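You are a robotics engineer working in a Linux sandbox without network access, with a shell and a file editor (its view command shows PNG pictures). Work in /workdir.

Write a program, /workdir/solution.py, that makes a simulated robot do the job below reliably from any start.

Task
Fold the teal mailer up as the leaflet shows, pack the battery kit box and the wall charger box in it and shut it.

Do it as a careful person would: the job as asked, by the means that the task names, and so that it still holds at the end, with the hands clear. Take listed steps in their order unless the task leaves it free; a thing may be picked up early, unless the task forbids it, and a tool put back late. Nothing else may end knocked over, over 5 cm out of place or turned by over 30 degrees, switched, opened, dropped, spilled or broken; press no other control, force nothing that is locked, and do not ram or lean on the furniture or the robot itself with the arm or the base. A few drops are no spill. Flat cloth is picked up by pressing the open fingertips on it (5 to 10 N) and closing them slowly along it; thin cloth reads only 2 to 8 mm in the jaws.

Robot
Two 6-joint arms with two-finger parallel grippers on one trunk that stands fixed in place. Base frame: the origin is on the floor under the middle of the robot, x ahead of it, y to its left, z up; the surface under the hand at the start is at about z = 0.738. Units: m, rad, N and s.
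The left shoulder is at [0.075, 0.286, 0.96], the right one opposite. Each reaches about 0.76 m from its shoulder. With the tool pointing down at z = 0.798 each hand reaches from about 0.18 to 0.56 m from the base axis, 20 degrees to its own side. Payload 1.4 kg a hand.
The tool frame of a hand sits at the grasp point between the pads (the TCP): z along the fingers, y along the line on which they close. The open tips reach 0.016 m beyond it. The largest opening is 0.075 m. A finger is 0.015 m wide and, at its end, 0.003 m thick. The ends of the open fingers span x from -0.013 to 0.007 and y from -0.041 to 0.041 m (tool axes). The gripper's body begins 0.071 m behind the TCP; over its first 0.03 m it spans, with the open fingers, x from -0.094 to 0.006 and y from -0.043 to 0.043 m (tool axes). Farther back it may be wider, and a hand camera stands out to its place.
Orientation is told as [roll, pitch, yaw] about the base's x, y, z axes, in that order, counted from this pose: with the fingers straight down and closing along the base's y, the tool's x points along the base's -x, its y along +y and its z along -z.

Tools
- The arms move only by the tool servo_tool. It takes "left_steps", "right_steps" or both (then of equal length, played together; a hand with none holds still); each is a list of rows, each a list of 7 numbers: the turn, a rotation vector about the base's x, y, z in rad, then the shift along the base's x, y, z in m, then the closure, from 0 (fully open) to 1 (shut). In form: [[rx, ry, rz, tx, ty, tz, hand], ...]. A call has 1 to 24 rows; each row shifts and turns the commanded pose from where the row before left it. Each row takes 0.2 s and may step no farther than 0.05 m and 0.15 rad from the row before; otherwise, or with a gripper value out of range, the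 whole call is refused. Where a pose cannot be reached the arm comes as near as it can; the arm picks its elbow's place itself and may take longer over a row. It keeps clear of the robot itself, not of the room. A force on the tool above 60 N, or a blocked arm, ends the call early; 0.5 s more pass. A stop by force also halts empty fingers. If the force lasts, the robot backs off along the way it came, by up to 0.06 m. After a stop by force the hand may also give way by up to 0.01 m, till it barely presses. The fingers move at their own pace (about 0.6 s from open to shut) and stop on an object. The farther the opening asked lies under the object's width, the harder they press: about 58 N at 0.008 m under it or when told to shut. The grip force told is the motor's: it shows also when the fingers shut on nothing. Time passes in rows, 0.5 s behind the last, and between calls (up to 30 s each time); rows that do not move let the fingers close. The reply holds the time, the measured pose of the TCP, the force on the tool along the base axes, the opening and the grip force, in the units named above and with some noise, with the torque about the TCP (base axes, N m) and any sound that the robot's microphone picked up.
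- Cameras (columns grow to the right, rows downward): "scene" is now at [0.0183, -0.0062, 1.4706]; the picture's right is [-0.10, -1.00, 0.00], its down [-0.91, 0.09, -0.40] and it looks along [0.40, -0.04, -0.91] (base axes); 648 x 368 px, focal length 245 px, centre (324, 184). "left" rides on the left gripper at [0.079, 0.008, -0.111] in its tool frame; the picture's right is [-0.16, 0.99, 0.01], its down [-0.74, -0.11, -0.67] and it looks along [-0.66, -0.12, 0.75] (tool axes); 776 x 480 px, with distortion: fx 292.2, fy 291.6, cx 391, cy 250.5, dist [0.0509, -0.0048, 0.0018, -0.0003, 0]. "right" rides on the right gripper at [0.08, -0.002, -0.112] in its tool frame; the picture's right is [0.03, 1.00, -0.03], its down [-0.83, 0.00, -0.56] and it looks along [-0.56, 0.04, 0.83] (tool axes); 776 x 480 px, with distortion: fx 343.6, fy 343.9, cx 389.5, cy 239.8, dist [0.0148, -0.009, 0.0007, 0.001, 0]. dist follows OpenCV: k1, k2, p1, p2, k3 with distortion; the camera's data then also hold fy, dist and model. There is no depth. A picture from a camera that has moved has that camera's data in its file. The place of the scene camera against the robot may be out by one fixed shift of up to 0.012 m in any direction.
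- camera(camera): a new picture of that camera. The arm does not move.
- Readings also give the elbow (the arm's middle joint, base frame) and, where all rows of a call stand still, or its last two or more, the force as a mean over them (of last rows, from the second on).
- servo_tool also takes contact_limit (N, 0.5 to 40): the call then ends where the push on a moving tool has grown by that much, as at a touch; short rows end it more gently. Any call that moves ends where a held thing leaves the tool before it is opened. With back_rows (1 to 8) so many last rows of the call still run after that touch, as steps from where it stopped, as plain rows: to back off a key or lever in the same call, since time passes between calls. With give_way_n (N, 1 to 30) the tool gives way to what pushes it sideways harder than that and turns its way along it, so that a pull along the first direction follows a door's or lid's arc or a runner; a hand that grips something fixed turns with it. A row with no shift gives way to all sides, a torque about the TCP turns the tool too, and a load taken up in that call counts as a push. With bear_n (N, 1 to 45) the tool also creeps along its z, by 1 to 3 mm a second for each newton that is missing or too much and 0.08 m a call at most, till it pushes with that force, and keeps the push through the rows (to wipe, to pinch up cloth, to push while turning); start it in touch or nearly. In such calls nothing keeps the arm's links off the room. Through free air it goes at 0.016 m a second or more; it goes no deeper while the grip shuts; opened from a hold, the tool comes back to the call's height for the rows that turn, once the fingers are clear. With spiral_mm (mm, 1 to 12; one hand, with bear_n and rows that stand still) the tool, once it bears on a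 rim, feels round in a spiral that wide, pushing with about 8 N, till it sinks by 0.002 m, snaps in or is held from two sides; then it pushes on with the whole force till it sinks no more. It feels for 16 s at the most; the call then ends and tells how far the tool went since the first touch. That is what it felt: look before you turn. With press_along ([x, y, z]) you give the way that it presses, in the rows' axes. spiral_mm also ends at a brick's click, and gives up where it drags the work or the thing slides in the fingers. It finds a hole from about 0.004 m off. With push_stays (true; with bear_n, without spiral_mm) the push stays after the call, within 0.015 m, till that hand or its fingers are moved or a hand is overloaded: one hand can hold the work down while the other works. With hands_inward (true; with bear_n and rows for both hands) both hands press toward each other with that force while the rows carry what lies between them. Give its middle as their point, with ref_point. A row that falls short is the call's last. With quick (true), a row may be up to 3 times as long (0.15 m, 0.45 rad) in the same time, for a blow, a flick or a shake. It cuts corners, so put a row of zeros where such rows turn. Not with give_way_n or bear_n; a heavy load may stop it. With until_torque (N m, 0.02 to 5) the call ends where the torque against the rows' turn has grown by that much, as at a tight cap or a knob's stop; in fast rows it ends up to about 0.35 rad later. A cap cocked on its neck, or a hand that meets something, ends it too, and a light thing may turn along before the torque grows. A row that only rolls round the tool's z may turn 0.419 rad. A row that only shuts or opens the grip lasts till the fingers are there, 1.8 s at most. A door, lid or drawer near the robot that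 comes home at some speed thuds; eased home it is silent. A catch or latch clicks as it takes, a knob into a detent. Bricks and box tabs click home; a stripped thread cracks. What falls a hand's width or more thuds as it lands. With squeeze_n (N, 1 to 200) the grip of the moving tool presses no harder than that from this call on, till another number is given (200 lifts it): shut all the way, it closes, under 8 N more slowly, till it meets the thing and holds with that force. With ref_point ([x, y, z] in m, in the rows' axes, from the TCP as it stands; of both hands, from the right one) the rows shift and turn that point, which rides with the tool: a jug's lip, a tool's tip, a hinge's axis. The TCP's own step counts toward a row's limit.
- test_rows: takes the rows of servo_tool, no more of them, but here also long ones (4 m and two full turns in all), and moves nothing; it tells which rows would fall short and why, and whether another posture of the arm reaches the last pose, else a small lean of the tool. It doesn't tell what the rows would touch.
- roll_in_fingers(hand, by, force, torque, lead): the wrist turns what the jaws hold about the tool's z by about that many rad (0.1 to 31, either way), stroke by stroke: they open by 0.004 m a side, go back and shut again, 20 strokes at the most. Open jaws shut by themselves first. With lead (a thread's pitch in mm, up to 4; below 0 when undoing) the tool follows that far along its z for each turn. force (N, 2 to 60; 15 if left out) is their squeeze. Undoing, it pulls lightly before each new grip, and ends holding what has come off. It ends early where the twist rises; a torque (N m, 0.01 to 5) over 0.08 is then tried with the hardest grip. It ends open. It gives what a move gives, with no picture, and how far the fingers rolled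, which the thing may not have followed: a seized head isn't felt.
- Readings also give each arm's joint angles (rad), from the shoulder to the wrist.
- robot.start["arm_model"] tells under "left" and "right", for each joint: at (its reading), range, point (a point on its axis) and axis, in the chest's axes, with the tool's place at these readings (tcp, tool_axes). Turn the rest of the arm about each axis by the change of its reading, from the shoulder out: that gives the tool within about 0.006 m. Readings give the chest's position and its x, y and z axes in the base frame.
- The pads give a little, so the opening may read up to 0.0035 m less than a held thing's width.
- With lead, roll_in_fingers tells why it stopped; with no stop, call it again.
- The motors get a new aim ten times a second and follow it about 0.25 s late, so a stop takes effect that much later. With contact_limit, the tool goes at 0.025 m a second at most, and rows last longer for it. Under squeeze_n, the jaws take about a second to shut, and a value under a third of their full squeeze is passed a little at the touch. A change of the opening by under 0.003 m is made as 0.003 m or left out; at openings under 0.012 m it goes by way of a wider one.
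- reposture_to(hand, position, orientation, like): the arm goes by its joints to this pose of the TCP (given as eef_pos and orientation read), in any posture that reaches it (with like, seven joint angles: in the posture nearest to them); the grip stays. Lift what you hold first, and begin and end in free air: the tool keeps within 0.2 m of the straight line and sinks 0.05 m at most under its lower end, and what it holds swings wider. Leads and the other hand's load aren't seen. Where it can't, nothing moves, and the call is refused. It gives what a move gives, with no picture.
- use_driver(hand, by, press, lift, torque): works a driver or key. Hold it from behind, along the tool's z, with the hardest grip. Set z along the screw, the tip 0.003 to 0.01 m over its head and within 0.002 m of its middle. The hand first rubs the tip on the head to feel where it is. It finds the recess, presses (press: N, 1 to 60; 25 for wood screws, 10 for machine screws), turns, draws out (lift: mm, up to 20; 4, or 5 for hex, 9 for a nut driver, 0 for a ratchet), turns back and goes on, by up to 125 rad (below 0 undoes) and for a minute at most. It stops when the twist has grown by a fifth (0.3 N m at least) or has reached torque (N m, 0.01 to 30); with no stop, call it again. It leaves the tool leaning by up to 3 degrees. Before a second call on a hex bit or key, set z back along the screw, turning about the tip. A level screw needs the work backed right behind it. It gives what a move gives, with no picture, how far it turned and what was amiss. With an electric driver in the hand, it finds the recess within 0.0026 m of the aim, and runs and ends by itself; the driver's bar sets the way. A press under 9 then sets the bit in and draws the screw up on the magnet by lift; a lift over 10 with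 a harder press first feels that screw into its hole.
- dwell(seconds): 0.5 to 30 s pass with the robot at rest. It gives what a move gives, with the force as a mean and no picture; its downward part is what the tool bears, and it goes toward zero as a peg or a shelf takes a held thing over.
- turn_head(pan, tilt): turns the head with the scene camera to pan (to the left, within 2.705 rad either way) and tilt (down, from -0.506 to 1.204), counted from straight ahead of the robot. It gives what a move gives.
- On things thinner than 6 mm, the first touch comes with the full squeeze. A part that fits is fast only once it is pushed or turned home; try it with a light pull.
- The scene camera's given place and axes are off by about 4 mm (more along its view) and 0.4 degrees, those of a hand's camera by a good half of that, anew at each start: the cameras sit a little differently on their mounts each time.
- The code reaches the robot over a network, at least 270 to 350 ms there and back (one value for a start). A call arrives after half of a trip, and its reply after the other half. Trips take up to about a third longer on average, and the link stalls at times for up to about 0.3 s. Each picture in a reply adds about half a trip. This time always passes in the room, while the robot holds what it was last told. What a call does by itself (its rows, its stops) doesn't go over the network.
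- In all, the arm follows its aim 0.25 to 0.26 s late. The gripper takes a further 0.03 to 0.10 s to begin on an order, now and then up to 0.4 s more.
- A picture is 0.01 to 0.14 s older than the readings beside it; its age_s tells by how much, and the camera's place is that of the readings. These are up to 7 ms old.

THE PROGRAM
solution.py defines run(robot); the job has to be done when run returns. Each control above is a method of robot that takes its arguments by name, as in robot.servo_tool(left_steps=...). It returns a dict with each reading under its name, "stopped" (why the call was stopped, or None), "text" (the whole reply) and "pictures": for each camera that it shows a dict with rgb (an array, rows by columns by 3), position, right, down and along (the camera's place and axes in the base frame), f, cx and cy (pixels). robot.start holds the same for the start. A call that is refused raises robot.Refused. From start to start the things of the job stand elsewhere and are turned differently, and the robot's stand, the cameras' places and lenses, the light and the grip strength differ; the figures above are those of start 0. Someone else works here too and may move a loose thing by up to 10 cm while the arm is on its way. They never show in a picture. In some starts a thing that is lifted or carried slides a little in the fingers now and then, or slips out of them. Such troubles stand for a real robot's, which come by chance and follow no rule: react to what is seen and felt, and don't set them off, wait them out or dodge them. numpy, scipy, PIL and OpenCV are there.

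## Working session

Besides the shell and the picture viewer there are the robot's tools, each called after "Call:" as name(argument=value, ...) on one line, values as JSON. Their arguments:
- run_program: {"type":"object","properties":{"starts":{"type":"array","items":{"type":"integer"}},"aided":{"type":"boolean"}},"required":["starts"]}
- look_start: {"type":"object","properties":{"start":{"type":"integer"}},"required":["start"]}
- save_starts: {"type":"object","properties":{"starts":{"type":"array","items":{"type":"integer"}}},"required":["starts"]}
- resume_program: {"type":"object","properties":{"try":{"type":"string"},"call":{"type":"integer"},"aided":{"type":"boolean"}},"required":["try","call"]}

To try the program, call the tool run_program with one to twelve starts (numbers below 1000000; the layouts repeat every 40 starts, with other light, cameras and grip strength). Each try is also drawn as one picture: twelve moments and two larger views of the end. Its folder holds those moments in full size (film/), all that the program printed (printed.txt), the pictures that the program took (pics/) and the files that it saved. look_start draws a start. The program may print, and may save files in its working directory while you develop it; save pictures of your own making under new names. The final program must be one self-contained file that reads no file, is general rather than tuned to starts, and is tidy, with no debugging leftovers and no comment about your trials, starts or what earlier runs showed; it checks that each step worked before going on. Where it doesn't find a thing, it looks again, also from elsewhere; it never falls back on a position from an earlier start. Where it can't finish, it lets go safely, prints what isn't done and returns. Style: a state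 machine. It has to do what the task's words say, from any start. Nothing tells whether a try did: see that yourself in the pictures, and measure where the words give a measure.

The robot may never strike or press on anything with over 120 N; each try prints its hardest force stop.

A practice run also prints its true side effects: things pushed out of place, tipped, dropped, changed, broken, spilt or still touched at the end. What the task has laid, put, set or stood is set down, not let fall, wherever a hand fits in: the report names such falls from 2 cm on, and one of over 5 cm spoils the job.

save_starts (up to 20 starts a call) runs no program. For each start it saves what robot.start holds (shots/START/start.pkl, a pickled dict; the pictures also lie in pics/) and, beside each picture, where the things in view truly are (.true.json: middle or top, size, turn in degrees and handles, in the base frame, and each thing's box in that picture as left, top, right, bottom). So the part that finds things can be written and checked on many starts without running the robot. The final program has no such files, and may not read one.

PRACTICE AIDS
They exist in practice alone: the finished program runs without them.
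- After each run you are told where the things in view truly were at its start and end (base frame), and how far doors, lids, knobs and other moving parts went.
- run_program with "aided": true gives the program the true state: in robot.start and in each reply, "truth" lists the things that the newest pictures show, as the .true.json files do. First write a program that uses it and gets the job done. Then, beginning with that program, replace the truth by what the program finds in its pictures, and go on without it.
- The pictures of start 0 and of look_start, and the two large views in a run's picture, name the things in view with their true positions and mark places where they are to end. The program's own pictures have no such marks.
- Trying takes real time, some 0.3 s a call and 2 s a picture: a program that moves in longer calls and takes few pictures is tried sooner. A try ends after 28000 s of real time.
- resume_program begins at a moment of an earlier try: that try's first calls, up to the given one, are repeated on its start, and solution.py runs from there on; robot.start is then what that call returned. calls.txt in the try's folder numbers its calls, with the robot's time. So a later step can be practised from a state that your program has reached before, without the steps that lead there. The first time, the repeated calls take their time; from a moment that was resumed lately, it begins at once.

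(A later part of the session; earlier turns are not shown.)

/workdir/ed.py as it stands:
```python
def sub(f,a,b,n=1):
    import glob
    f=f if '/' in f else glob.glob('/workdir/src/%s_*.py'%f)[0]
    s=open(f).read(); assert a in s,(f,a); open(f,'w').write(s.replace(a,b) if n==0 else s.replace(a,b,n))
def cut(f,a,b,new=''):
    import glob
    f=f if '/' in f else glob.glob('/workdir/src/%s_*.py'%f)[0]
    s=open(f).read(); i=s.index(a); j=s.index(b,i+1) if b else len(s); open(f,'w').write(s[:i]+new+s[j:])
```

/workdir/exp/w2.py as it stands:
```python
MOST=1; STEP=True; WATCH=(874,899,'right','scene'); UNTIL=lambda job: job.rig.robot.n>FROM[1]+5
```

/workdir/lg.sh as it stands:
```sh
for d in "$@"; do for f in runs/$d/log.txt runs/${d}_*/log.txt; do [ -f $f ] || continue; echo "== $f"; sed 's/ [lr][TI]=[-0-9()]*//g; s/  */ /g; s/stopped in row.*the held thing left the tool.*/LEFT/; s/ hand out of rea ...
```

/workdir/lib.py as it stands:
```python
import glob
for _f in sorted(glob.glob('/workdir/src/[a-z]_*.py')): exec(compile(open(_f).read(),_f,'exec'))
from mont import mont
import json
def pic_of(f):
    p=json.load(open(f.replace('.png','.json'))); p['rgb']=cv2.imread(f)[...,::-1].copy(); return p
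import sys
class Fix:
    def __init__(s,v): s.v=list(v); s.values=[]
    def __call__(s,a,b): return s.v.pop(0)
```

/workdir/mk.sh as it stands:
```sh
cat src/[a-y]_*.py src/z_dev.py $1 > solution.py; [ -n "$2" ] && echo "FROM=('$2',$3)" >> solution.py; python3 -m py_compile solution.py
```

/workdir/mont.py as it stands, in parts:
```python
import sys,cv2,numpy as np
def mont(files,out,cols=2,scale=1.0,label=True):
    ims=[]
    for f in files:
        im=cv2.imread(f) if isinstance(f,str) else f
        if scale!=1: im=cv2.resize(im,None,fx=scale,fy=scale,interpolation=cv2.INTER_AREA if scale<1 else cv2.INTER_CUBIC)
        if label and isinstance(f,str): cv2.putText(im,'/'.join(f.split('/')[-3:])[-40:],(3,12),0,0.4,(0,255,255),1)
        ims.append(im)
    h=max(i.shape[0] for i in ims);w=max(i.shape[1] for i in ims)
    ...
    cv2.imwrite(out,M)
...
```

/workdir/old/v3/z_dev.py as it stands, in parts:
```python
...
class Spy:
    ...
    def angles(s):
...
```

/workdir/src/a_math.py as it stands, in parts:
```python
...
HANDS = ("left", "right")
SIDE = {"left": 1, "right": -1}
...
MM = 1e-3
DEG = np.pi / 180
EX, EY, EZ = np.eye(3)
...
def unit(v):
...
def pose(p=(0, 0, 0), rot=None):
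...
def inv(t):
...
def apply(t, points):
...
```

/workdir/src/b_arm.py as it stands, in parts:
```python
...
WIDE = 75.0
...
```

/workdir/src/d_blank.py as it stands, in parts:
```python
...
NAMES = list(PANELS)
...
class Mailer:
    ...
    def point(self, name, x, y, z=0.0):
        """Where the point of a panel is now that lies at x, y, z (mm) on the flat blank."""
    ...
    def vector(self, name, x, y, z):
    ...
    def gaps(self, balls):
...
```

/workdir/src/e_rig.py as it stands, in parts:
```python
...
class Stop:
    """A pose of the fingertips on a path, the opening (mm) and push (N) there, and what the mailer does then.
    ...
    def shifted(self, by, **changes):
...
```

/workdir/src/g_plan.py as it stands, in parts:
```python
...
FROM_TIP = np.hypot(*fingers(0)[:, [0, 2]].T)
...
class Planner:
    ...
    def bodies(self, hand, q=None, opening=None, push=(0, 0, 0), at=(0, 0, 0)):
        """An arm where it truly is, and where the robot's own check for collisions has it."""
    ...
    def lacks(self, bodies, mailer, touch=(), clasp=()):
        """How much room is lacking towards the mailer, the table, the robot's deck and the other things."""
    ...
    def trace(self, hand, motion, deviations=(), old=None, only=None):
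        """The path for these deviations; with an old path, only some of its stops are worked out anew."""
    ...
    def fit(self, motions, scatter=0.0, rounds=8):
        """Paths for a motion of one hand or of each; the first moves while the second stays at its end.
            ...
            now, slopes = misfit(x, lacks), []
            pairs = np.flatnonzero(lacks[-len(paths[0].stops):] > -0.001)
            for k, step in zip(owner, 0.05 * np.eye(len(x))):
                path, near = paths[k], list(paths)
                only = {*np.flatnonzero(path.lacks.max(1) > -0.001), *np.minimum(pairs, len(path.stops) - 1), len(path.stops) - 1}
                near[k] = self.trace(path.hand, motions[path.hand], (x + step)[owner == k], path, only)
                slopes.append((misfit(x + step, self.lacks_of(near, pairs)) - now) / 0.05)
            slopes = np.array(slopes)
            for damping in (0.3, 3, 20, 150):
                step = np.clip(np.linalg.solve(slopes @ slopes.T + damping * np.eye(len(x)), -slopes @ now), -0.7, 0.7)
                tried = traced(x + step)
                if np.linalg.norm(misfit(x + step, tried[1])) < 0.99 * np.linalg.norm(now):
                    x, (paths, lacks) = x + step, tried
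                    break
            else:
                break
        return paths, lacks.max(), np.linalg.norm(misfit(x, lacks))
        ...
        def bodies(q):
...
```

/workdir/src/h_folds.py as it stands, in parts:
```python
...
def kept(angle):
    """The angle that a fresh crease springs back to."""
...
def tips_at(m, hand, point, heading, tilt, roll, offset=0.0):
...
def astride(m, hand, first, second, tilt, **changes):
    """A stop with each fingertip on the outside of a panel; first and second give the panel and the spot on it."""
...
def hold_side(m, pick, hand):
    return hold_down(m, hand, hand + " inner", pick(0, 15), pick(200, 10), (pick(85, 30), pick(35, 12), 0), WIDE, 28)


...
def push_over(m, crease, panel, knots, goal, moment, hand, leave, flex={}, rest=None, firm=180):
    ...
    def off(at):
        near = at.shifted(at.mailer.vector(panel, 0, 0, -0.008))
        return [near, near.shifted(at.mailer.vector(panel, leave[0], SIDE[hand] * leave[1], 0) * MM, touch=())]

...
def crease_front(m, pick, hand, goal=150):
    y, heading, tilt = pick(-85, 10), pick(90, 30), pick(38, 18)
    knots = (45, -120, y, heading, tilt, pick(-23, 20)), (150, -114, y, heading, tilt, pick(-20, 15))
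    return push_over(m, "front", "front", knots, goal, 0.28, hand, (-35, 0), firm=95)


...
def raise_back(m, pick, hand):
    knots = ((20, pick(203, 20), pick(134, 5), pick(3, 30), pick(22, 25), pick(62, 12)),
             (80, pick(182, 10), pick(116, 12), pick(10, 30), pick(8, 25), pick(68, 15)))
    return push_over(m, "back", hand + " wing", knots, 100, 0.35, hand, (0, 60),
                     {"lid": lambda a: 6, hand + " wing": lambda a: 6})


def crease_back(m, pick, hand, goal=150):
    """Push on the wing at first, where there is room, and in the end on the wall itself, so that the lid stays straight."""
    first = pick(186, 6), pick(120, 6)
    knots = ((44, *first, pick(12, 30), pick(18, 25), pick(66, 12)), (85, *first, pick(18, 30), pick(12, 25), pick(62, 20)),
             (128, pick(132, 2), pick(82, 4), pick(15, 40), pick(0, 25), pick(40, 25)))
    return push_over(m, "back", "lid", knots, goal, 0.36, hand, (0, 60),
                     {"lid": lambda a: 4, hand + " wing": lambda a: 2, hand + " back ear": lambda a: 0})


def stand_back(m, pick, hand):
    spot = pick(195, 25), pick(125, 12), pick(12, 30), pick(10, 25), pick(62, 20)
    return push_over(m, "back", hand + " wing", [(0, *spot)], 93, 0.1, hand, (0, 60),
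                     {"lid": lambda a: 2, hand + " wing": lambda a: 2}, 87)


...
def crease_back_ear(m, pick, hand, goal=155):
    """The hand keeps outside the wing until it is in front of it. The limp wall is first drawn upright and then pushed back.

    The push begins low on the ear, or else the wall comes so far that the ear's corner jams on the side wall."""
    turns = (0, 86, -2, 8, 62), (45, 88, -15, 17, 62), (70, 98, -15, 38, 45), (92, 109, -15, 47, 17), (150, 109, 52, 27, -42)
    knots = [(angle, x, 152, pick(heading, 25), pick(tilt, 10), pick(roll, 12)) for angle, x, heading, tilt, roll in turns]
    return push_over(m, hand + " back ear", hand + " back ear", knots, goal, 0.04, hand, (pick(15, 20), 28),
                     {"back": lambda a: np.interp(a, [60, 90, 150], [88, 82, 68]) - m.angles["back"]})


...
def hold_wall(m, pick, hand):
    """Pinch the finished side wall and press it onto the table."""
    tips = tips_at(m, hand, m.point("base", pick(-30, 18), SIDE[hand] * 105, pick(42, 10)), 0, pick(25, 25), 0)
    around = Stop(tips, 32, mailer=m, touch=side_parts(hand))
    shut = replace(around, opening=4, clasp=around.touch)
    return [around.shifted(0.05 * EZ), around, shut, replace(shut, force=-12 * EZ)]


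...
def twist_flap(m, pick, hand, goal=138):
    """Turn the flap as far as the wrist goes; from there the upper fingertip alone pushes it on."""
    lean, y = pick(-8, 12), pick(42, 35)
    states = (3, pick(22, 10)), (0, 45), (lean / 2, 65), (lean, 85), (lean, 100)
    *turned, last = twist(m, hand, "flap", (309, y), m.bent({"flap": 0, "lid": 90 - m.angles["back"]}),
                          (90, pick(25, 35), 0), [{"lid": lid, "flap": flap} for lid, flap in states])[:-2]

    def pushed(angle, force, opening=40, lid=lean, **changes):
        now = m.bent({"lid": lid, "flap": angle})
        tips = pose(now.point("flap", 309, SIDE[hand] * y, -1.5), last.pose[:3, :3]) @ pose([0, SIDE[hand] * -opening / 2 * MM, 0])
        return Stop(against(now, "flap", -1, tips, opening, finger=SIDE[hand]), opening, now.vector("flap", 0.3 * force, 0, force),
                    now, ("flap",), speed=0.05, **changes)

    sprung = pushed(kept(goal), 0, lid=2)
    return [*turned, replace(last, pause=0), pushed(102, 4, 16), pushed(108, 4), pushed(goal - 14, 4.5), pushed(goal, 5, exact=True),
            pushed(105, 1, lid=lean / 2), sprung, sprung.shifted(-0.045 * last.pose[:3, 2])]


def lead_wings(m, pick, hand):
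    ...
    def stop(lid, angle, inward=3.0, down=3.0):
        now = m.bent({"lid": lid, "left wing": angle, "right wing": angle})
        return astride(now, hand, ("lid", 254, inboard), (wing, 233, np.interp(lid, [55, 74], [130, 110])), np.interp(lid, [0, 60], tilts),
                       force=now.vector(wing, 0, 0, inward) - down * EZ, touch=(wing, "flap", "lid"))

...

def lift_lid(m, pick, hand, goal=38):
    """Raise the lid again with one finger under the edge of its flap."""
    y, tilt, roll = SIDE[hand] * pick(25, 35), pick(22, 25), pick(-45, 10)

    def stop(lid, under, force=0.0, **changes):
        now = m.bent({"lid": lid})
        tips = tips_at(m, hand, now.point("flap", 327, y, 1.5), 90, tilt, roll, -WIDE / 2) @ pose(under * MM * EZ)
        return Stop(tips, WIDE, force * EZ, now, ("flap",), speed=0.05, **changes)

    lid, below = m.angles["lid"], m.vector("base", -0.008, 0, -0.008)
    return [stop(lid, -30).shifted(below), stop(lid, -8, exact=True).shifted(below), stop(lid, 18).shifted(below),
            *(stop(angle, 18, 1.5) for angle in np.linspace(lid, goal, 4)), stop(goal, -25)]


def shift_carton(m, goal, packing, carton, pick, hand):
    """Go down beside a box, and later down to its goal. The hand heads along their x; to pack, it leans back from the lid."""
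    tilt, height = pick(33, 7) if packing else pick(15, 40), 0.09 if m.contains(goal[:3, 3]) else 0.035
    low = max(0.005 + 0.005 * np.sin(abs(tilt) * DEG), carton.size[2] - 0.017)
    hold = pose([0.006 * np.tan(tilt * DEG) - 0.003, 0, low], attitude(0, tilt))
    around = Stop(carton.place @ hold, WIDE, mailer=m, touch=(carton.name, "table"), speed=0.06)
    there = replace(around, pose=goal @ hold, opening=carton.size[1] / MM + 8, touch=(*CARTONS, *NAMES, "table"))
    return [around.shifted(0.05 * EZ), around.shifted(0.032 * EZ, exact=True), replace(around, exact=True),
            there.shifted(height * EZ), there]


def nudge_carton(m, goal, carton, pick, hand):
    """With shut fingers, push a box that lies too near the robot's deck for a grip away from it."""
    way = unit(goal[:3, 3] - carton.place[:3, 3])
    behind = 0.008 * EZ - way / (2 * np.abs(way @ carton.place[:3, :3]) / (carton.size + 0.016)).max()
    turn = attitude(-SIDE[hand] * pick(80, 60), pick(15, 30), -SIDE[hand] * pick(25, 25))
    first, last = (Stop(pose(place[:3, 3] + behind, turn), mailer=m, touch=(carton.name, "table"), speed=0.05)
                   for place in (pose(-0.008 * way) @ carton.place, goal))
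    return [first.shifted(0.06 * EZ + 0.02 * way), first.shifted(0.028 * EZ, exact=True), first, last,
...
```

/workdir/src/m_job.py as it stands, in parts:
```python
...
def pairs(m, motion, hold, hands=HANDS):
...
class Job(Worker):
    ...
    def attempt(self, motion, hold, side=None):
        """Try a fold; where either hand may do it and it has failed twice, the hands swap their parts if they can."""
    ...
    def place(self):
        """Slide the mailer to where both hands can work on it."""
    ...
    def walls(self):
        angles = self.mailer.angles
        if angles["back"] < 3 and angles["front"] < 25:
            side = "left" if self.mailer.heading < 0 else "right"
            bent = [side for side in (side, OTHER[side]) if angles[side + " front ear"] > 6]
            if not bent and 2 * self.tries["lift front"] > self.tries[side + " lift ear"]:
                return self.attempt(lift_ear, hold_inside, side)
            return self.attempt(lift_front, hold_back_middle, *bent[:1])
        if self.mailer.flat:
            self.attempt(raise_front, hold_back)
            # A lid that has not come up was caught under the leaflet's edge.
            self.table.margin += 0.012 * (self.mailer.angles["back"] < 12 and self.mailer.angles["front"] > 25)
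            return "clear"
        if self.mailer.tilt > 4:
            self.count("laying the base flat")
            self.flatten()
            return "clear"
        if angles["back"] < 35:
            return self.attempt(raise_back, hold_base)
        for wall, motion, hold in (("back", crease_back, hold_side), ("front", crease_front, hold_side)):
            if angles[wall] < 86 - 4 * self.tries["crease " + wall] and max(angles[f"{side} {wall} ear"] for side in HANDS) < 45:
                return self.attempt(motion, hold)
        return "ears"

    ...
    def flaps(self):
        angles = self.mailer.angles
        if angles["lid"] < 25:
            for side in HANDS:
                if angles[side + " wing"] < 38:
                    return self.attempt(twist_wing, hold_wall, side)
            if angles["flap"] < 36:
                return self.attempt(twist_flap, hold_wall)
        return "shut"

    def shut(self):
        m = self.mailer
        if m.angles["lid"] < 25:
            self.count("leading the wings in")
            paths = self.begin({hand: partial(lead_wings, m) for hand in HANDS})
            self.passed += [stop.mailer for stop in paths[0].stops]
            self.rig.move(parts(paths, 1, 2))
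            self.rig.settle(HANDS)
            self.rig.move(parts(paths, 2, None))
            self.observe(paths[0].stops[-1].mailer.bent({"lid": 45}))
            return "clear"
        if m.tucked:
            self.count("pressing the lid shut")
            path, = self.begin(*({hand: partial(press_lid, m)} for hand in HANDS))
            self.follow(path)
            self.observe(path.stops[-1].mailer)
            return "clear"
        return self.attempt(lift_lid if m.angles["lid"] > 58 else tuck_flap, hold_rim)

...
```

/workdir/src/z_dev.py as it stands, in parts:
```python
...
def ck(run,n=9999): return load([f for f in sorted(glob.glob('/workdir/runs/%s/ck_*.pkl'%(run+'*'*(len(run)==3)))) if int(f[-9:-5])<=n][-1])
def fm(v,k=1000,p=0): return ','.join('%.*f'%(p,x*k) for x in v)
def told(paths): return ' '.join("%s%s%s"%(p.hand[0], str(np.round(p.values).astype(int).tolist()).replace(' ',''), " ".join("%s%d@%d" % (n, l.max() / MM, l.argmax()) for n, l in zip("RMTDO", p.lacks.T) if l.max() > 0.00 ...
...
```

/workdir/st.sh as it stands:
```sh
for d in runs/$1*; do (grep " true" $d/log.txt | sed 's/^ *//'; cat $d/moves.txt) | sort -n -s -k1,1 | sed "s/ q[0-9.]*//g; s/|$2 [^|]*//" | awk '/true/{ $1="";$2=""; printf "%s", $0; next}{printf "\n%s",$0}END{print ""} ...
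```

View /workdir/tmp/m.png

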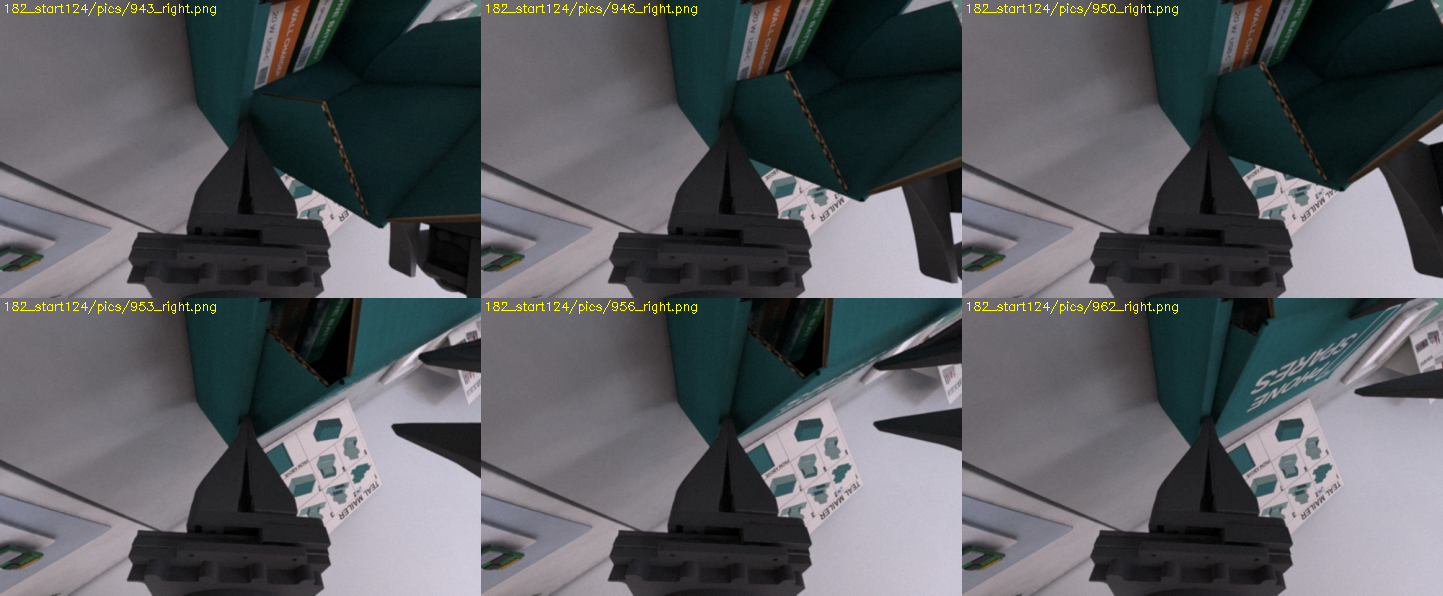

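```bash
cd /workdir && python3 - <<'E'
from ed import *
cut('h','def lift_lid(','def shift_carton(','''def lift_lid(m, pick, hand, goal=142):
    """Push the edge of the flap towards the lid's hinge with one pad; that raises the lid again and creases the flap anew."""
    y, tilt, raised = SIDE[hand] * pick(0, 35), pick(22, 25), pick(50, 6)

    def stop(lid, flap, force=0.0, beyond=14, **changes):
        now = m.bent({"lid": lid, "flap": flap})
        edge, roll = now.point("flap", 327, y), 90 - lid - np.interp(flap, [45, 75, 105, 140], [52, 69, 69, 49])
        tips = tips_at(m, hand, edge, 90, tilt, roll, -WIDE / 2) @ pose(beyond * MM * EZ)
        return Stop(tips, WIDE, force * unit(now.point("lid", 136, y) - edge), now, ("flap", "lid"), speed=0.05, **changes)

    lid, flap, off = m.angles["lid"], m.angles["flap"], m.vector("base", -0.008, 0, 0.002)
    bent = [stop(np.interp(angle, [flap, flap + 55], [lid, raised]), angle, 4) for angle in np.linspace(flap + 8, goal, 6)]
    return [stop(lid, flap, beyond=-30).shifted(off), stop(lid, flap, beyond=-6, exact=True).shifted(off), stop(lid, flap).shifted(off),
            *bent, replace(bent[-1], exact=True), stop(raised, 110, 1), stop(raised, kept(goal)).shifted(off),
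            stop(raised, kept(goal), beyond=-25).shifted(off)]


''')
sub('m','''        return self.attempt(lift_lid if m.angles["lid"] > 58 else tuck_flap, hold_rim)''','''        slack = m.angles["flap"] < 62 and self.tries["lift lid"] <= self.tries["tuck flap"]
        return self.attempt(lift_lid if slack or m.angles["lid"] > 58 else tuck_flap, hold_rim)''')
sub('h','''SIDE[hand] * leave[1], 0) * MM, touch=())]''','''SIDE[hand] * leave[1], -leave[2]) * MM, touch=())]''')
sub('h','hand, (-35, 0), ','hand, (-35, 0, 0), ',0)
sub('h','knots, 100, 0.35, hand, (0, 60),','knots, 100, 0.35, hand, (0, 60, 0),')
sub('h','knots, goal, 0.36, hand, (0, 60),','knots, goal, 0.36, hand, (0, 60, np.clip(m.angles["back"] - 38, 0, 20)),')
sub('h','93, 0.1, hand, (0, 60),','93, 0.1, hand, (0, 60, 18),')
sub('h','(pick(15, 20), 28),','(pick(15, 20), 28, 0),')
sub('h','pick(35, 12), 0), WIDE, 28)','pick(35, 12), 0), WIDE, 31)')
sub('m','angles[wall] < 86 - 4 * self.tries["crease " + wall]','angles[wall] < 82 - 5 * self.tries["crease " + wall]')
E
cat > tmp/a.py <<'E'
from lib import *
import time
for run,n,mo,ho in (('180_start124',713,lift_lid,hold_rim),('180_start124',846,lift_lid,hold_rim),('180_start124',866,lift_lid,hold_rim),('180_start91',217,crease_back,hold_side),('180_start91',236,crease_back,hold_side),('180_start91',421,stand_back,hold_inside),('180_start139',469,stand_back,hold_inside)):
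    job=ck(run,n); m=job.mailer
    print(run,n,fm(m.place[:3,3]),round(m.heading/DEG,1),{k:round(v) for k,v in m.angles.items() if k in('lid','flap','back')})
    for motions in pairs(job.mailer,mo,ho):
            t=time.time(); paths,lack,cost=job.planner.fit(motions)
            print('   ',told(paths),'lack %.1f cost %.1f'%(lack/MM,cost))
job=ck('180_start124',673); m=job.mailer; print({k:round(v) for k,v in m.angles.items()})
for hand in HANDS:
    p=job.planner.trace(hand,partial(hold_wall,m)); print((p.lacks/MM).round(0))
    g=m.gaps(p.bodies[2][0]); print({n:(round(x.min()/MM),x.argmin()) for n,x in zip(NAMES,g) if x.min()<0.015}, g.shape)
E
python3 - < tmp/a.py
```

```text
180_start124 713 411,64,736 -2.7 {'back': 90, 'lid': 49, 'flap': 54}
    l[0,22,50]M14@8 r[15,0,20,38] lack 14.8 cost 14.0
    r[0,22,50]M14@8 l[15,0,20,38] lack 14.8 cost 14.1
180_start124 846 425,71,736 2.2 {'back': 90, 'lid': 73, 'flap': 49}
    l[0,22,50]M14@8 r[15,0,20,38] lack 14.8 cost 14.0
    r[0,22,50]M14@8 l[15,0,20,38] lack 14.8 cost 14.0
180_start124 866 428,71,736 2.3 {'back': 90, 'lid': 37, 'flap': 45}
    l[0,22,50]M14@8 r[15,0,20,38] lack 14.8 cost 13.9
    r[0,22,50]M14@8 l[15,0,20,38] lack 14.8 cost 14.0
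180_start91 217 435,98,735 0.7 {'back': 44, 'lid': 0, 'flap': 1}
    l[192,126,21,40,55,12,21,45,133,83,50,-4,16]R9@0 M8@12 r[0,200,85,35] lack 9.2 cost 16.3
    r[186,120,12,18,66,18,12,62,132,82,15,0,40]M6@2 l[0,200,85,35] lack 6.9 cost 8.3
180_start91 236 435,98,735 0.7 {'back': 81, 'lid': 1, 'flap': 1}
    l[192,118,-16,36,55,35,36,43,133,83,52,1,17]R5@0 M9@2 r[0,201,87,36] lack 9.7 cost 14.2
    r[186,121,12,18,67,18,13,66,133,82,9,-3,36]M4@6 l[-1,200,86,36] lack 4.3 cost 5.5
180_start91 421 426,68,735 -0.1 {'back': 64, 'lid': 0, 'flap': 1}
    l[189,137,18,30,43]M3@7 r[-4,33,26,30,11] lack 8.0 cost 11.2
    r[195,125,12,10,62] l[-14,36,33,30,6] lack 0.5 cost 1.4
180_start139 469 423,86,748 1.3 {'back': 65, 'lid': 7, 'flap': 0}
    l[175,133,40,34,43]R44@0 r[-31,9,100,45,-6]M12@1 lack 44.7 cost 49.6
    r[195,125,12,10,62] l[-28,45,3,25,23]M13@1 lack 13.2 cost 33.0
{'front': 90, 'back': 90, 'lid': 2, 'flap': -1, 'left front ear': 90, 'left back ear': 90, 'left wing': 55, 'left outer': 90, 'left top': 90, 'left inner': 90, 'right front ear': 90, 'right back ear': 90, 'right wing': 53, 'right outer': 90, 'right top': 90, 'right inner': 90}
[[ -28.    3.  -87. -178. -126.]
 [ -24.   16.  -37. -148.  -77.]
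 [ -24.   18.  -37. -148.  -77.]
 [ -24.   18.  -37.  -97.  -77.]]
{'front': (14, np.int64(123)), 'left front ear': (0, np.int64(111)), 'left wing': (-6, np.int64(96)), 'left outer': (-3, np.int64(12)), 'left top': (-2, np.int64(115)), 'left inner': (-3, np.int64(115))} (17, 254)
[[ -34.    3.  -87. -168. -119.]
 [ -34.   14.  -37. -136. -102.]
 [ -34.   17.  -37. -136. -108.]
 [ -25.   17.  -37.  -91. -108.]]
{'front': (14, np.int64(25)), 'right front ear': (0, np.int64(0)), 'right wing': (-5, np.int64(193)), 'right outer': (-3, np.int64(117)), 'right top': (-2, np.int64(18)), 'right inner': (-3, np.int64(12))} (17, 254)
```

```bash
cd /workdir && grep -h -A1 "PLAN twist_flap" runs/16[12]_*/log.txt runs/180_*/log.txt | grep -v '^--' | sed 's/ [lr][TI]=[-0-9()]*//g; s/PLAN twist_flap//' | paste - - | cut -c1-140; python3 - <<'E'
from ed import *
sub('g','for damping in (0.3, 3, 20, 150):','for damping in (0.3, 4, 40, 400, 4000):')
E
cat > tmp/a.py <<'E'
from lib import *
job=ck('180_start124',846); m=job.mailer
p=job.planner.trace('right',partial(lift_lid,m)); print((p.lacks[:,:2].T/MM).round(0))
for k in (5,7,8):
    g=p.stops[k].mailer.gaps(p.bodies[k][0]); print({n:(round(x.min()/MM),(apply(inv(p.stops[k].pose),p.bodies[k][0][x.argmin(),:3])/MM).round(0)) for n,x in zip(NAMES,g) if x.min()<0.015})
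    n=len(FROM_TIP); print(' palm',{nn:round(x[n:].min()/MM) for nn,x in zip(NAMES,g) if x[n:].min()<0.02}, 'root',{nn:round(x[:n][FROM_TIP>0.05].min()/MM) for nn,x in zip(NAMES,g) if x[:n][FROM_TIP>0.05].min()<0.02})
E
python3 - < tmp/a.py; sed -n 1,50p src/b_arm.py
```

```text
489  r[-11,67,23,8] l[-40,44,28] B3@3 4s	 506 saw 0.71 @424,73/2.1  flap=74 1s
584  r[-13,31,22,31] l[-28,45,37]  4s	 602 saw 0.70   flap=79 1s
602  r[-8,56,21,10]R3@14 l[-22,37,39] B3@0 5s	 620 saw 0.72   flap=74 1s
677  l[-17,73,22,11] r[-32,44,35]  3s	 696 saw 0.70   flap=81 1s
618  r[-12,45,22,23] l[-31,44,36]  3s	 635 saw 0.70   flap=78 1s
613  r[-16,15,24,38] l[-34,44,33]  3s	 630 saw 0.70   flap=79 1s
671  r[-15,53,22,19] l[-32,43,35]  4s	 690 saw 0.68   flap=77 1s
625  l[-16,41,22,27]R14@14 r[-46,40,20]M8@2 B11@3 5s	 643 saw 0.72 @436,63/-1.6  flap=84 rW=47 1s
539  r[-14,55,22,17] l[-18,45,41]  4s	 556 saw 0.68   flap=76 1s
600  r[-18,31,21,37] l[-29,44,37]  2s	 617 saw 0.73   flap=77 1s
586  r[-11,45,22,19] l[-28,46,37]  6s	 603 saw 0.77 @421,73/-3.9  flap=71 1s
555  l[-20,12,20,59]R10@14 M3@2 r[-21,47,40]  7s	 573 saw 0.70   flap=80 1s
524  r[-9,53,20,13] l[-36,41,32]  2s	 542 saw 0.75   flap=74 lW=51 1s
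664  r[-16,16,26,54]R3@14 l[-40,46,30]  8s	 682 saw 0.72 @427,73/0.2  flap=77 1s
588  r[-12,45,22,20] l[-26,45,37]  10s	 605 saw 0.71   flap=76 1s
618  r[-14,33,22,28] l[-25,48,38]  4s	 635 saw 0.70   flap=73 1s
605  r[-11,36,14,25] l[-39,48,29] B3@3 6s	 624 saw 0.74   flap=75 lW=44 1s
673  l[-19,76,22,7]R8@14 r[-21,48,48] B3@13 8s	 696 saw 0.73 @430,65/-1.6  flap=53 1s
636  r[-13,24,23,32] l[-29,45,36]  10s	 654 saw 0.74   flap=77 1s
551  r[-12,48,22,19] l[-44,51,28]  9s	 569 saw 0.76   flap=71 1s
792  r[-9,62,23,9] l[-27,44,37]  4s	 809 saw 0.75   flap=75 1s
700  r[-16,56,21,16] l[-38,44,30]  5s	 717 saw 0.72   flap=75 1s
812  r[-18,42,22,29] l[-28,44,37]  14s	 829 saw 0.70   flap=77 1s
[[-28. -30. -32. -28. -29. -28. -28. -26. -25. -25. -33. -34. -34.]
 [-42. -21. -14.  -7.  -7.  -5.  -6.   1.  15.  15.  -5. -10. -29.]]
{'front': (9, array([ 5., 39., -1.])), 'lid': (2, array([  5., -39.,  -1.])), 'flap': (0, array([  3.,  41., -16.]))}
 palm {} root {}
{'lid': (4, array([  5., -39.,  -1.])), 'flap': (-1, array([  3.,  41., -16.]))}
 palm {'lid': 11, 'flap': 11} root {'flap': 13}
{'lid': (-4, array([-33.,  44., -67.])), 'flap': (-5, array([-33.,  44., -67.]))}
 palm {'lid': 5, 'flap': 6} root {'lid': -4, 'flap': -5}

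# ---------------------------------------------------------------- arms

JOINTS = [0, 1, 3, 4, 5, 6]
TOOL_DOWN = np.diag([-1.0, 1.0, -1.0])
TIP = pose([0, 0, 0.016])
WIDE = 75.0
EASY = np.array([0.16, 0.16, 0.43, 0.16, 0.3, 0.16])
STIFFNESS = np.array([80.0, 80, 80, 10, 10, 10])

# An arm's errors: joint zeros, base pose, sag under load, link lengths, play, camera mount.
ZERO, BASE, SAG, LENGTH, PLAY, MOUNT = (slice(0, 6), slice(6, 12), slice(12, 18), slice(18, 21),
                                        slice(21, 27), slice(27, 33))
ERROR_MEAN = 0.001 * np.concatenate([[0, 5, 5, 5, -4, 10], [7, -1.5, -6, 1, -17, 3], [0, 0.75, 0.1, 9, 11, 12], [-1, -3, -3],
                                     [-3, -1.4, -0.6, -0.3, -1.8, -0.7], [0, 0, 0.5, 0, 0, 0]])
ERROR_SPREAD = 0.001 * np.concatenate([[10, 8, 8, 45, 35, 40], [11, 7, 7, 5, 8, 9], [0.001, 0.3, 0.5, 2.5, 2.5, 5], [2, 2, 4],
                                       [0.4] * 6, [1.5, 1.5, 2.7, 3, 3, 3]])


def finger_balls():
    """Balls (x, y, z, radius) that fill one shut finger, in the fingertip's frame."""
    balls = []
    for depth in (1, 4, 7, 11, 16, 22, 29, 37, 46, 56, 67, 78):
        thick = np.interp(depth, [0, 20, 50, 70], [2, 7.5, 21, 29])
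        back = np.interp(depth, [0, 51, 62, 70], [-7, -50, -68, -92])
        radius = min(thick / 2, 6)
        for x in np.linspace(6 - radius, back + radius, 3 + depth // 12):
            balls += [(x, y, -depth, radius) for y in {radius, thick - radius}]
    return np.array(balls) * MM


FINGER = finger_balls()
PALM = np.array([(x, y, -97, 11) for x in np.linspace(-83, -5, 5) for y in np.linspace(-37, 37, 5)]
                + [(-44, 0, z, 30) for z in range(-125, -190, -15)] + [(-80, 0, -114, 17)]) * MM
DECK = np.array([[-0.2, -0.45, 0.795], [0.15, 0.45, 0.855]])
SHOULDER = {hand: np.array([0.06, 0.3 * side]) for hand, side in SIDE.items()}
POSTS = np.array([(*spot, z, 0.06) for spot in SHOULDER.values() for z in (0.87, 0.92, 0.97)]
                 + [(0, 0, z, 0.05) for z in np.arange(0.9, 1.5, 0.05)])


def fingers(opening):
    finger = FINGER + [0, opening / 2 * MM, 0, 0]
    return np.vstack([finger, finger * [1, -1, 1, 1]])


def carry(t, balls):
    return np.c_[apply(t, balls[:, :3]), balls[:, 3]]


def ball_gap(a, b):
```

```bash
cd /workdir && python3 - <<'E'
from ed import *
sub('h','np.interp(flap, [45, 75, 105, 140], [52, 69, 69, 49])','np.interp(flap, [45, 75], [52, 68])')
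sub('h','pick(42, 10)), 0, pick(25, 25), 0)','pick(44, 10)), 0, pick(33, 22), 0)')
sub('h','lean, y = pick(-8, 12), pick(42, 35)','lean, y = pick(-12, 10), pick(42, 28)')
sub('h','(90, pick(25, 35), 0), [{"lid": lid, "flap": flap}','(90, pick(22, 35), 0), [{"lid": lid, "flap": flap}')
sub('m','''            if angles["flap"] < 36:''','''            if angles["flap"] < 72 - 7 * self.tries["twist flap"]:''')
sub('h','''        return astride(now, hand, ("lid", 254, inboard), (wing, 233, np.interp(lid, [55, 74], [130, 110])), np.interp(lid, [0, 60], tilts),
''','''        spot = wing, 233, np.interp(lid, [55, 74], [130, 110])
        return astride(now, hand, ("lid", 254, inboard), spot, np.interp(lid, [0, 60], tilts),
''')
E
cat > tmp/a.py <<'E'
from lib import *
import time
for run,n,mo,ho in (('180_start124',673,twist_flap,hold_wall),('180_start124',696,twist_flap,hold_wall),('180_start124',713,lift_lid,hold_rim),('180_start124',846,lift_lid,hold_rim),('180_start124',866,lift_lid,hold_rim),('180_start91',217,crease_back,hold_side),('180_start139',469,stand_back,hold_inside)):
    job=ck(run,n); m=job.mailer
    print(run,n,fm(m.place[:3,3]),round(m.heading/DEG,1),{k:round(v) for k,v in m.angles.items() if k in('lid','flap','back')})
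    for motions in pairs(job.mailer,mo,ho):
            t=time.time(); paths,lack,cost=job.planner.fit(motions)
            print('   ',told(paths),'lack %.1f cost %.1f'%(lack/MM,cost))
E
python3 - < tmp/a.py; echo "MOST=2; STEP=True; WATCH=(852,893,'right','scene')" > exp/w2.py; sh mk.sh exp/w2.py 180_start124 846
```

```text
180_start124 673 428,68,736 -1.0 {'back': 90, 'lid': 2, 'flap': -1}
    l[-19,19,28,56]R8@14 r[-27,45,37] lack 8.3 cost 6.4
    r[-12,45,22,22] l[-30,44,36] lack 0.0 cost 0.2
180_start124 696 430,65,736 -1.6 {'back': 90, 'lid': 3, 'flap': 53}
    l[-22,69,22,10]R8@14 r[-13,52,53] lack 8.5 cost 7.5
    r[-12,42,22,22] l[-29,43,36] lack 0.6 cost 1.0
180_start124 713 411,64,736 -2.7 {'back': 90, 'lid': 49, 'flap': 54}
    l[0,11,50] r[15,0,20,38] lack 0.3 cost 0.6
    r[0,11,50] l[15,0,20,38] lack 0.3 cost 0.6
180_start124 846 425,71,736 2.2 {'back': 90, 'lid': 73, 'flap': 49}
    l[0,11,50] r[15,0,20,38] lack 0.3 cost 0.5
    r[0,11,50] l[15,0,20,38] lack 0.3 cost 0.6
180_start124 866 428,71,736 2.3 {'back': 90, 'lid': 37, 'flap': 45}
    l[0,11,50] r[15,0,20,38] lack 0.5 cost 0.6
    r[24,18,50] l[15,0,20,38] lack 2.3 cost 2.5
180_start91 217 435,98,735 0.7 {'back': 44, 'lid': 0, 'flap': 1}
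    l[192,126,20,40,56,9,18,45,133,83,50,0,16]M8@12 r[0,200,85,35] lack 8.1 cost 13.0
    r[186,120,12,18,66,18,12,62,132,82,15,0,40]M6@2 l[0,200,85,35] lack 6.9 cost 8.3
180_start139 469 423,86,748 1.3 {'back': 65, 'lid': 7, 'flap': 0}
    l[217,133,4,23,51] r[-18,39,83,16,-10] lack 7.1 cost 7.0
    r[195,125,12,10,62] l[-27,53,9,24,30]M15@1 lack 15.4 cost 38.6
```

Call:
resume_program(try="180_start124", call=846, aided=true)

```text
start 124: the program ran to its end; ended at 1952 s after 114 calls; force stops 0; side effects: none; picture: runs/183_start124/film.png
truly, at the start (base frame, m): teal mailer middle [0.393, 0.126, 0.741], turned -85.0 degrees; battery kit box middle [0.324, -0.21, 0.748], turned 74.0 degrees; teal mailer inside top [0.397, 0.127, 0.743], turned -85.0 degrees; wall charger box middle [0.576, -0.09, 0.752], turned 21.0 degrees; teal mailer right inner wall middle [0.413, -0.091, 0.741], turned to 0.0 degrees (shut 90.0, open 0.0); teal mailer front wall middle [0.293, 0.117, 0.741], turned to 0.0 degrees (shut 90.0, open 0.0); teal mailer right wall top middle [0.41, -0.054, 0.741], turned to 0.0 degrees (shut 90.0, open 0.0); camera module middle [0.481, -0.26, 0.758], turned -94.0 degrees; teal mailer right front ear middle [0.306, -0.017, 0.741], turned to -0.0 degrees (shut 90.0, open 0.0); teal mailer right outer wall middle [0.406, -0.016, 0.741], turned to 0.0 degrees (shut 90.0, open 0.0); camera module middle [0.477, -0.311, 0.758], turned -94.0 degrees; teal mailer left front ear middle [0.281, 0.251, 0.741], turned to -0.0 degrees (shut 90.0, open 0.0); earpiece middle [0.533, -0.264, 0.757], turned -94.0 degrees; teal mailer left outer wall middle [0.38, 0.269, 0.741], turned to 0.0 degrees (shut 90.0, open 0.0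); vibration motor middle [0.529, -0.317, 0.757], turned -94.0 degrees; teal mailer right back ear middle [0.505, 0.001, 0.741], turned to 0.0 degrees (shut 90.0, open 0.0)
truly, at the end (base frame, m): teal mailer middle [0.458, 0.087, 0.741], turned -91.0 degrees; battery kit box middle [0.459, 0.122, 0.751], turned 3.0 degrees; teal mailer left lid wing middle [0.454, 0.185, 0.815], turned to 88.6 degrees (shut 90.0, open 0.0); teal mailer left wall top middle [0.46, 0.192, 0.81], turned to 94.1 degrees (shut 90.0, open 0.0); teal mailer tuck flap middle [0.379, 0.089, 0.882], turned to -6.0 degrees (shut 90.0, open 0.0); teal mailer right lid wing middle [0.45, -0.011, 0.815], turned to 88.6 degrees (shut 90.0, open 0.0); teal mailer right wall top middle [0.455, -0.018, 0.81], turned to 93.7 degrees (shut 90.0, open 0.0); teal mailer lid middle [0.464, 0.087, 0.838], turned to 63.6 degrees (shut 90.0, open 0.0); teal mailer left outer wall middle [0.46, 0.195, 0.776], turned to 89.6 degrees (shut 90.0, open 0.0); teal mailer left inner wall middle [0.46, 0.188, 0.776], turned to 85.3 degrees (shut 90.0, open 0.0); teal mailer right outer wall middle [0.455, -0.022, 0.776], turned to 89.6 degrees (shut 90.0, open 0.0); teal mailer right inner wall middle [0.455, -0.014, 0.776], turned to 85.7 degrees (shut 90.0, open 0.0); teal mailer front wall middle [0.392, 0.088, 0.775], turned to 90.6 degrees (shut 90.0, open 0.0); teal mailer back wall middle [0.524, 0.085, 0.776], turned to 91.1 degrees (shut 90.0, open 0.0); camera module middle [0.481, -0.26, 0.758], turned -94.0 degrees; earpiece middle [0.533, -0.264, 0.757], turned -94.0 degrees
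truly, parts that move: teal mailer right inner wall turns from 90 (shut) to 0 (open) degrees: 0 at the start, 0 to 132 on the way, 85.7 at the end; teal mailer front wall turns from 90 (shut) to 0 (open) degrees: 0 at the start, 0 to 148.3 on the way, 90.6 at the end; teal mailer right wall top turns from 90 (shut) to 0 (open) degrees: 0 at the start, -0.4 to 94.9 on the way, 93.7 at the end; teal mailer right front ear turns from 90 (shut) to 0 (open) degrees: -0 at the start, -27.4 to 158.2 on the way, 89.6 at the end; teal mailer right outer wall turns from 90 (shut) to 0 (open) degrees: 0 at the start, -4.7 to 90.4 on the way, 89.6 at the end; teal mailer left front ear turns from 90 (shut) to 0 (open) degrees: -0 at the start, -27 to 157.8 on the way, 89.6 at the end; teal mailer left outer wall turns from 90 (shut) to 0 (open) degrees: 0 at the start, -5 to 91.9 on the way, 89.6 at the end; teal mailer right back ear turns from 90 (shut) to 0 (open) degrees: 0 at the start, -27.5 to 152.1 on the way, 89.6 at the end
```

```bash
cd /workdir && sh lg.sh 183 | grep -v true; sh st.sh 183 x | sed 's/ [lr][TI]=[0-9]*//g' | cut -c1-200 | head -24
```

```text
== runs/183_start124/log.txt

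resumed /workdir/runs/180_start124/ck_0846_.pkl
846 PLAN lift_lid l[0,11,50] r[15,0,20,38]
901 PLAN lift_lid r[0,11,50] l[15,0,20,38]
!! shut: the fingers have caught something > 0.68 @435,77/-0.6 lid=58 flap=93(-6) > 0.71 flap=25(-6)
929 PLAN lift_lid l[0,11,50] r[15,0,20,38]
!! shut: the fingers have caught something > 0.78 @461,83/-1.2 lid=63 flap=89(-6) > 0.74 flap=3(-6)
END clear 960 real 240 cpu 11
849 |r 11,-104,79 e-3.7,0.6,-0.8 F-3,-2,1 p0,0,0 w0.0
853 |r 16,-103,75 e0.5,0.1,2.5 F-0,1,0 p0,0,0 w0.0  @490,77,741/2 lid=66
856 |r 14,-100,74 e-1.0,2.9,1.9 F-2,-0,18 p0,0,-16 w0.0  @490,77,741/2 lid=66
861 |l -92,1,104 e0.2,-0.1,0.2 F-2,2,0 p0,0,0 w74.9 |r 14,-100,74 e-0.7,2.6,1.7 F-1,-0,19 p0,0,-16 w0.0  @490,77,741/2 lid=66
864 |l -85,-0,87 e-5.4,2.7,-1.1 F-7,2,4 p0,0,0 w74.6 |r 15,-100,73 e-0.5,2.6,1.4 F-1,-1,18 p0,0,-16 w0.0  @490,77,741/2
867 |l -57,-6,98 e10.1,-3.8,7.9 F-2,3,2 p4,0,-0 w74.9 |r 13,-101,72 e-1.9,2.1,0.1 F1,-1,18 p-2,-0,-16 w0.0  @492,77,741/2 lid=63 flap=54
870 |l -41,-6,109 e12.8,-3.7,11.0 F-2,1,0 p4,-0,-0 w74.9 |r 14,-100,73 e-0.8,2.8,0.8 F1,-2,18 p-2,0,-16 w0.0  @492,77,741/2 lid=56 flap=54
873 |l -15,-6,116 e20.4,-3.6,15.2 F-2,2,0 p4,0,-1 w74.9 |r 14,-100,73 e-1.1,2.8,0.6 F1,-1,19 p-2,-0,-16 w0.0  @491,77,741/2 lid=47 flap=54
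876 |l 2,-7,113 e18.3,-4.3,11.9 F-3,1,0 p4,-0,-1 w74.9 |r 14,-100,73 e-1.2,2.8,0.5 F0,-0,18 p-2,0,-16 w0.0  @491,77,741/2 lid=40 flap=56
879 |l 14,-7,105 e12.6,-3.8,7.9 F-5,1,2 p4,-0,-1 w74.9 |r 14,-100,72 e-1.2,2.9,0.5 F2,-0,18 p-2,0,-16 w0.0  @491,77,741/2 lid=36 flap=73 lW=86
882 |l 34,-7,111 e14.7,-4.4,13.4 F-6,1,4 p4,-0,-1 w74.9 |r 14,-100,72 e-1.3,2.9,0.3 F2,-1,18 p-2,0,-16 w0.0  @491,77,741/2 B=87 lid=29 flap=85 lW=82
885 |l 34,-7,111 e14.7,-4.4,13.4 F-6,1,3 p4,-0,-1 w74.9 |r 14,-100,72 e-1.3,2.9,0.3 F1,-1,18 p-2,0,-16 w0.0  @491,77,741/2 B=87 lid=29 flap=85 lW=82
888 |l -3,-6,107 e12.0,-3.7,6.5 F3,-1,-0 p1,-0,-0 w74.9 |r 13,-99,71 e-2.0,3.1,-0.7 F0,-1,19 p-0,0,-16 w0.0  @491,77,741/2 lid=38 flap=62
891 |l -47,-3,124 e2.9,-0.8,1.4 F2,-1,0 p0,0,0 w74.9 |r 14,-99,72 e-1.1,3.7,0.4 F-0,-1,18 p0,0,-16 w0.0  @491,77,741/2 lid=49 flap=53 rW=92
894 |l -66,4,157 e2.0,-0.8,1.2 F1,-0,-1 p0,0,0 w74.9 |r 14,-99,72 e-1.2,3.9,0.4 F-0,-0,18 p0,0,-16 w0.0
895 |r 17,-127,98 e1.6,0.3,1.2 F3,2,-1 p0,0,0 w0.0
904 |l 14,104,80 e-0.8,-1.0,-0.3 F-0,-0,1 p0,0,0 w0.0
908 |l 17,103,75 e1.6,0.7,3.4 F-1,1,20 p0,0,-16 w0.0
911 |l 17,103,75 e1.6,0.2,3.3 F-1,1,21 p0,0,-16 w0.0 |r -66,-2,155 e0.5,-0.7,-0.5 F-1,1,0 p0,0,0 w74.9
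912 |l 16,102,75 e1.2,-0.1,3.2 F0,2,21 p-2,-0,-16 w0.0 |r 31,-0,112 e11.6,-2.8,14.3 F-7,-4,3 p4,0,-1 w74.9
913 |l 15,98,75 e0.4,-4.9,3.2 F-0,-1,19 p0,0,-16 w0.0 |r -66,-6,157 e2.4,-0.8,1.0 F2,3,-1 p0,0,0 w74.9
914 |l 18,129,98 e2.8,1.1,1.5 F-0,-0,-2 p0,0,0 w0.0
918 |l 5,146,272 e2.7,1.8,0.9 F-5,-1,-1 p0,0,0 w0.0
920 |r -107,-22,276 e1.9,1.3,-0.5 F1,0,-1 p0,0,0 w56.4
```

```bash
cd /workdir && python3 - <<'E'
from ed import *
cut('h','def lift_lid(','def shift_carton(','''def lift_lid(m, pick, hand, goal=38):
    """Raise the lid again with one finger under the edge of its flap."""
    y, tilt, roll = SIDE[hand] * pick(25, 35), pick(22, 25), pick(-45, 10)

    def stop(lid, under, force=0.0, **changes):
        now = m.bent({"lid": lid})
        tips = tips_at(m, hand, now.point("flap", 327, y, 1.5), 90, tilt, roll, -WIDE / 2) @ pose(under * MM * EZ)
        return Stop(tips, WIDE, force * EZ, now, ("flap",), speed=0.05, **changes)

    lid, below = m.angles["lid"], m.vector("base", -0.008, 0, -0.008)
    return [stop(lid, -30).shifted(below), stop(lid, -8, exact=True).shifted(below), stop(lid, 18).shifted(below),
            *(stop(angle, 18, 1.5) for angle in np.linspace(lid, goal, 4)), stop(goal, -25)]


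def crease_flap(m, pick, hand, goal=142):
    """Crease the flap of a half-shut lid. Its edge is pushed towards the hinge, since a push on its face only lowers the lid."""
    y, tilt, first = SIDE[hand] * pick(0, 40), pick(25, 25), pick(8, 10)

    def stop(lid, flap, force=0.0, **changes):
        now = m.bent({"lid": lid, "flap": flap})
        edge, roll = now.point("flap", 327, y), np.interp(lid + flap, [120, 176], [first, -28])
        tips = tips_at(m, hand, edge, 90, tilt, roll, 12) @ pose(0.026 * EZ)
        return Stop(tips, 0, force * unit(now.point("lid", 136, y) - edge), now, ("flap", "lid"), speed=0.05, **changes)

    flap, off = m.angles["flap"], m.vector("base", -0.015, 0, 0)
    before, after = stop(m.angles["lid"], flap), stop(42, kept(goal) - 15)
    return [before.shifted(off + 0.05 * EZ), before.shifted(off, exact=True), before,
            *(stop(40, angle, np.interp(angle, [flap, 110], [1, 4.5]), exact=angle == goal) for angle in np.linspace(flap + 20, goal, 6)),
            stop(40, 110, 1), after, after.shifted(off), after.shifted(off + 0.05 * EZ)]


''')
sub('m','''        slack = m.angles["flap"] < 62 and self.tries["lift lid"] <= self.tries["tuck flap"]
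        return self.attempt(lift_lid if slack or m.angles["lid"] > 58 else tuck_flap, hold_rim)''','''        if m.angles["lid"] > 58:
            return self.attempt(lift_lid, hold_rim)
        slack = m.angles["flap"] < 64 - 12 * (self.tries["crease flap"] > self.tries["tuck flap"])
        return self.attempt(crease_flap if slack else tuck_flap, hold_rim)''')
E
cat > tmp/a.py <<'E'
from lib import *
import time
for run,n,mo,ho in (('180_start124',713,crease_flap,hold_rim),('180_start124',866,crease_flap,hold_rim)):
    job=ck(run,n); m=job.mailer
    print(run,n,fm(m.place[:3,3]),round(m.heading/DEG,1),{k:round(v) for k,v in m.angles.items() if k in('lid','flap','back')})
    for motions in pairs(job.mailer,mo,ho):
            t=time.time(); paths,lack,cost=job.planner.fit(motions)
            print('   ',told(paths),'lack %.1f cost %.1f'%(lack/MM,cost))
E
python3 - < tmp/a.py; echo "MOST=1; STEP=True; WATCH=(874,908,'right','scene')" > exp/w2.py; sh mk.sh exp/w2.py 180_start124 866
```

```text
180_start124 713 411,64,736 -2.7 {'back': 90, 'lid': 49, 'flap': 54}
    l[3,7,8]M7@8 r[15,0,20,38] lack 7.9 cost 5.5
    r[0,13,9]M8@8 l[15,0,20,38] lack 8.7 cost 6.0
180_start124 866 428,71,736 2.3 {'back': 90, 'lid': 37, 'flap': 45}
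    l[19,8,4]M7@8 r[15,0,20,38] lack 7.9 cost 5.4
    r[24,12,2]M8@8 l[15,0,20,38] lack 8.6 cost 5.9
```

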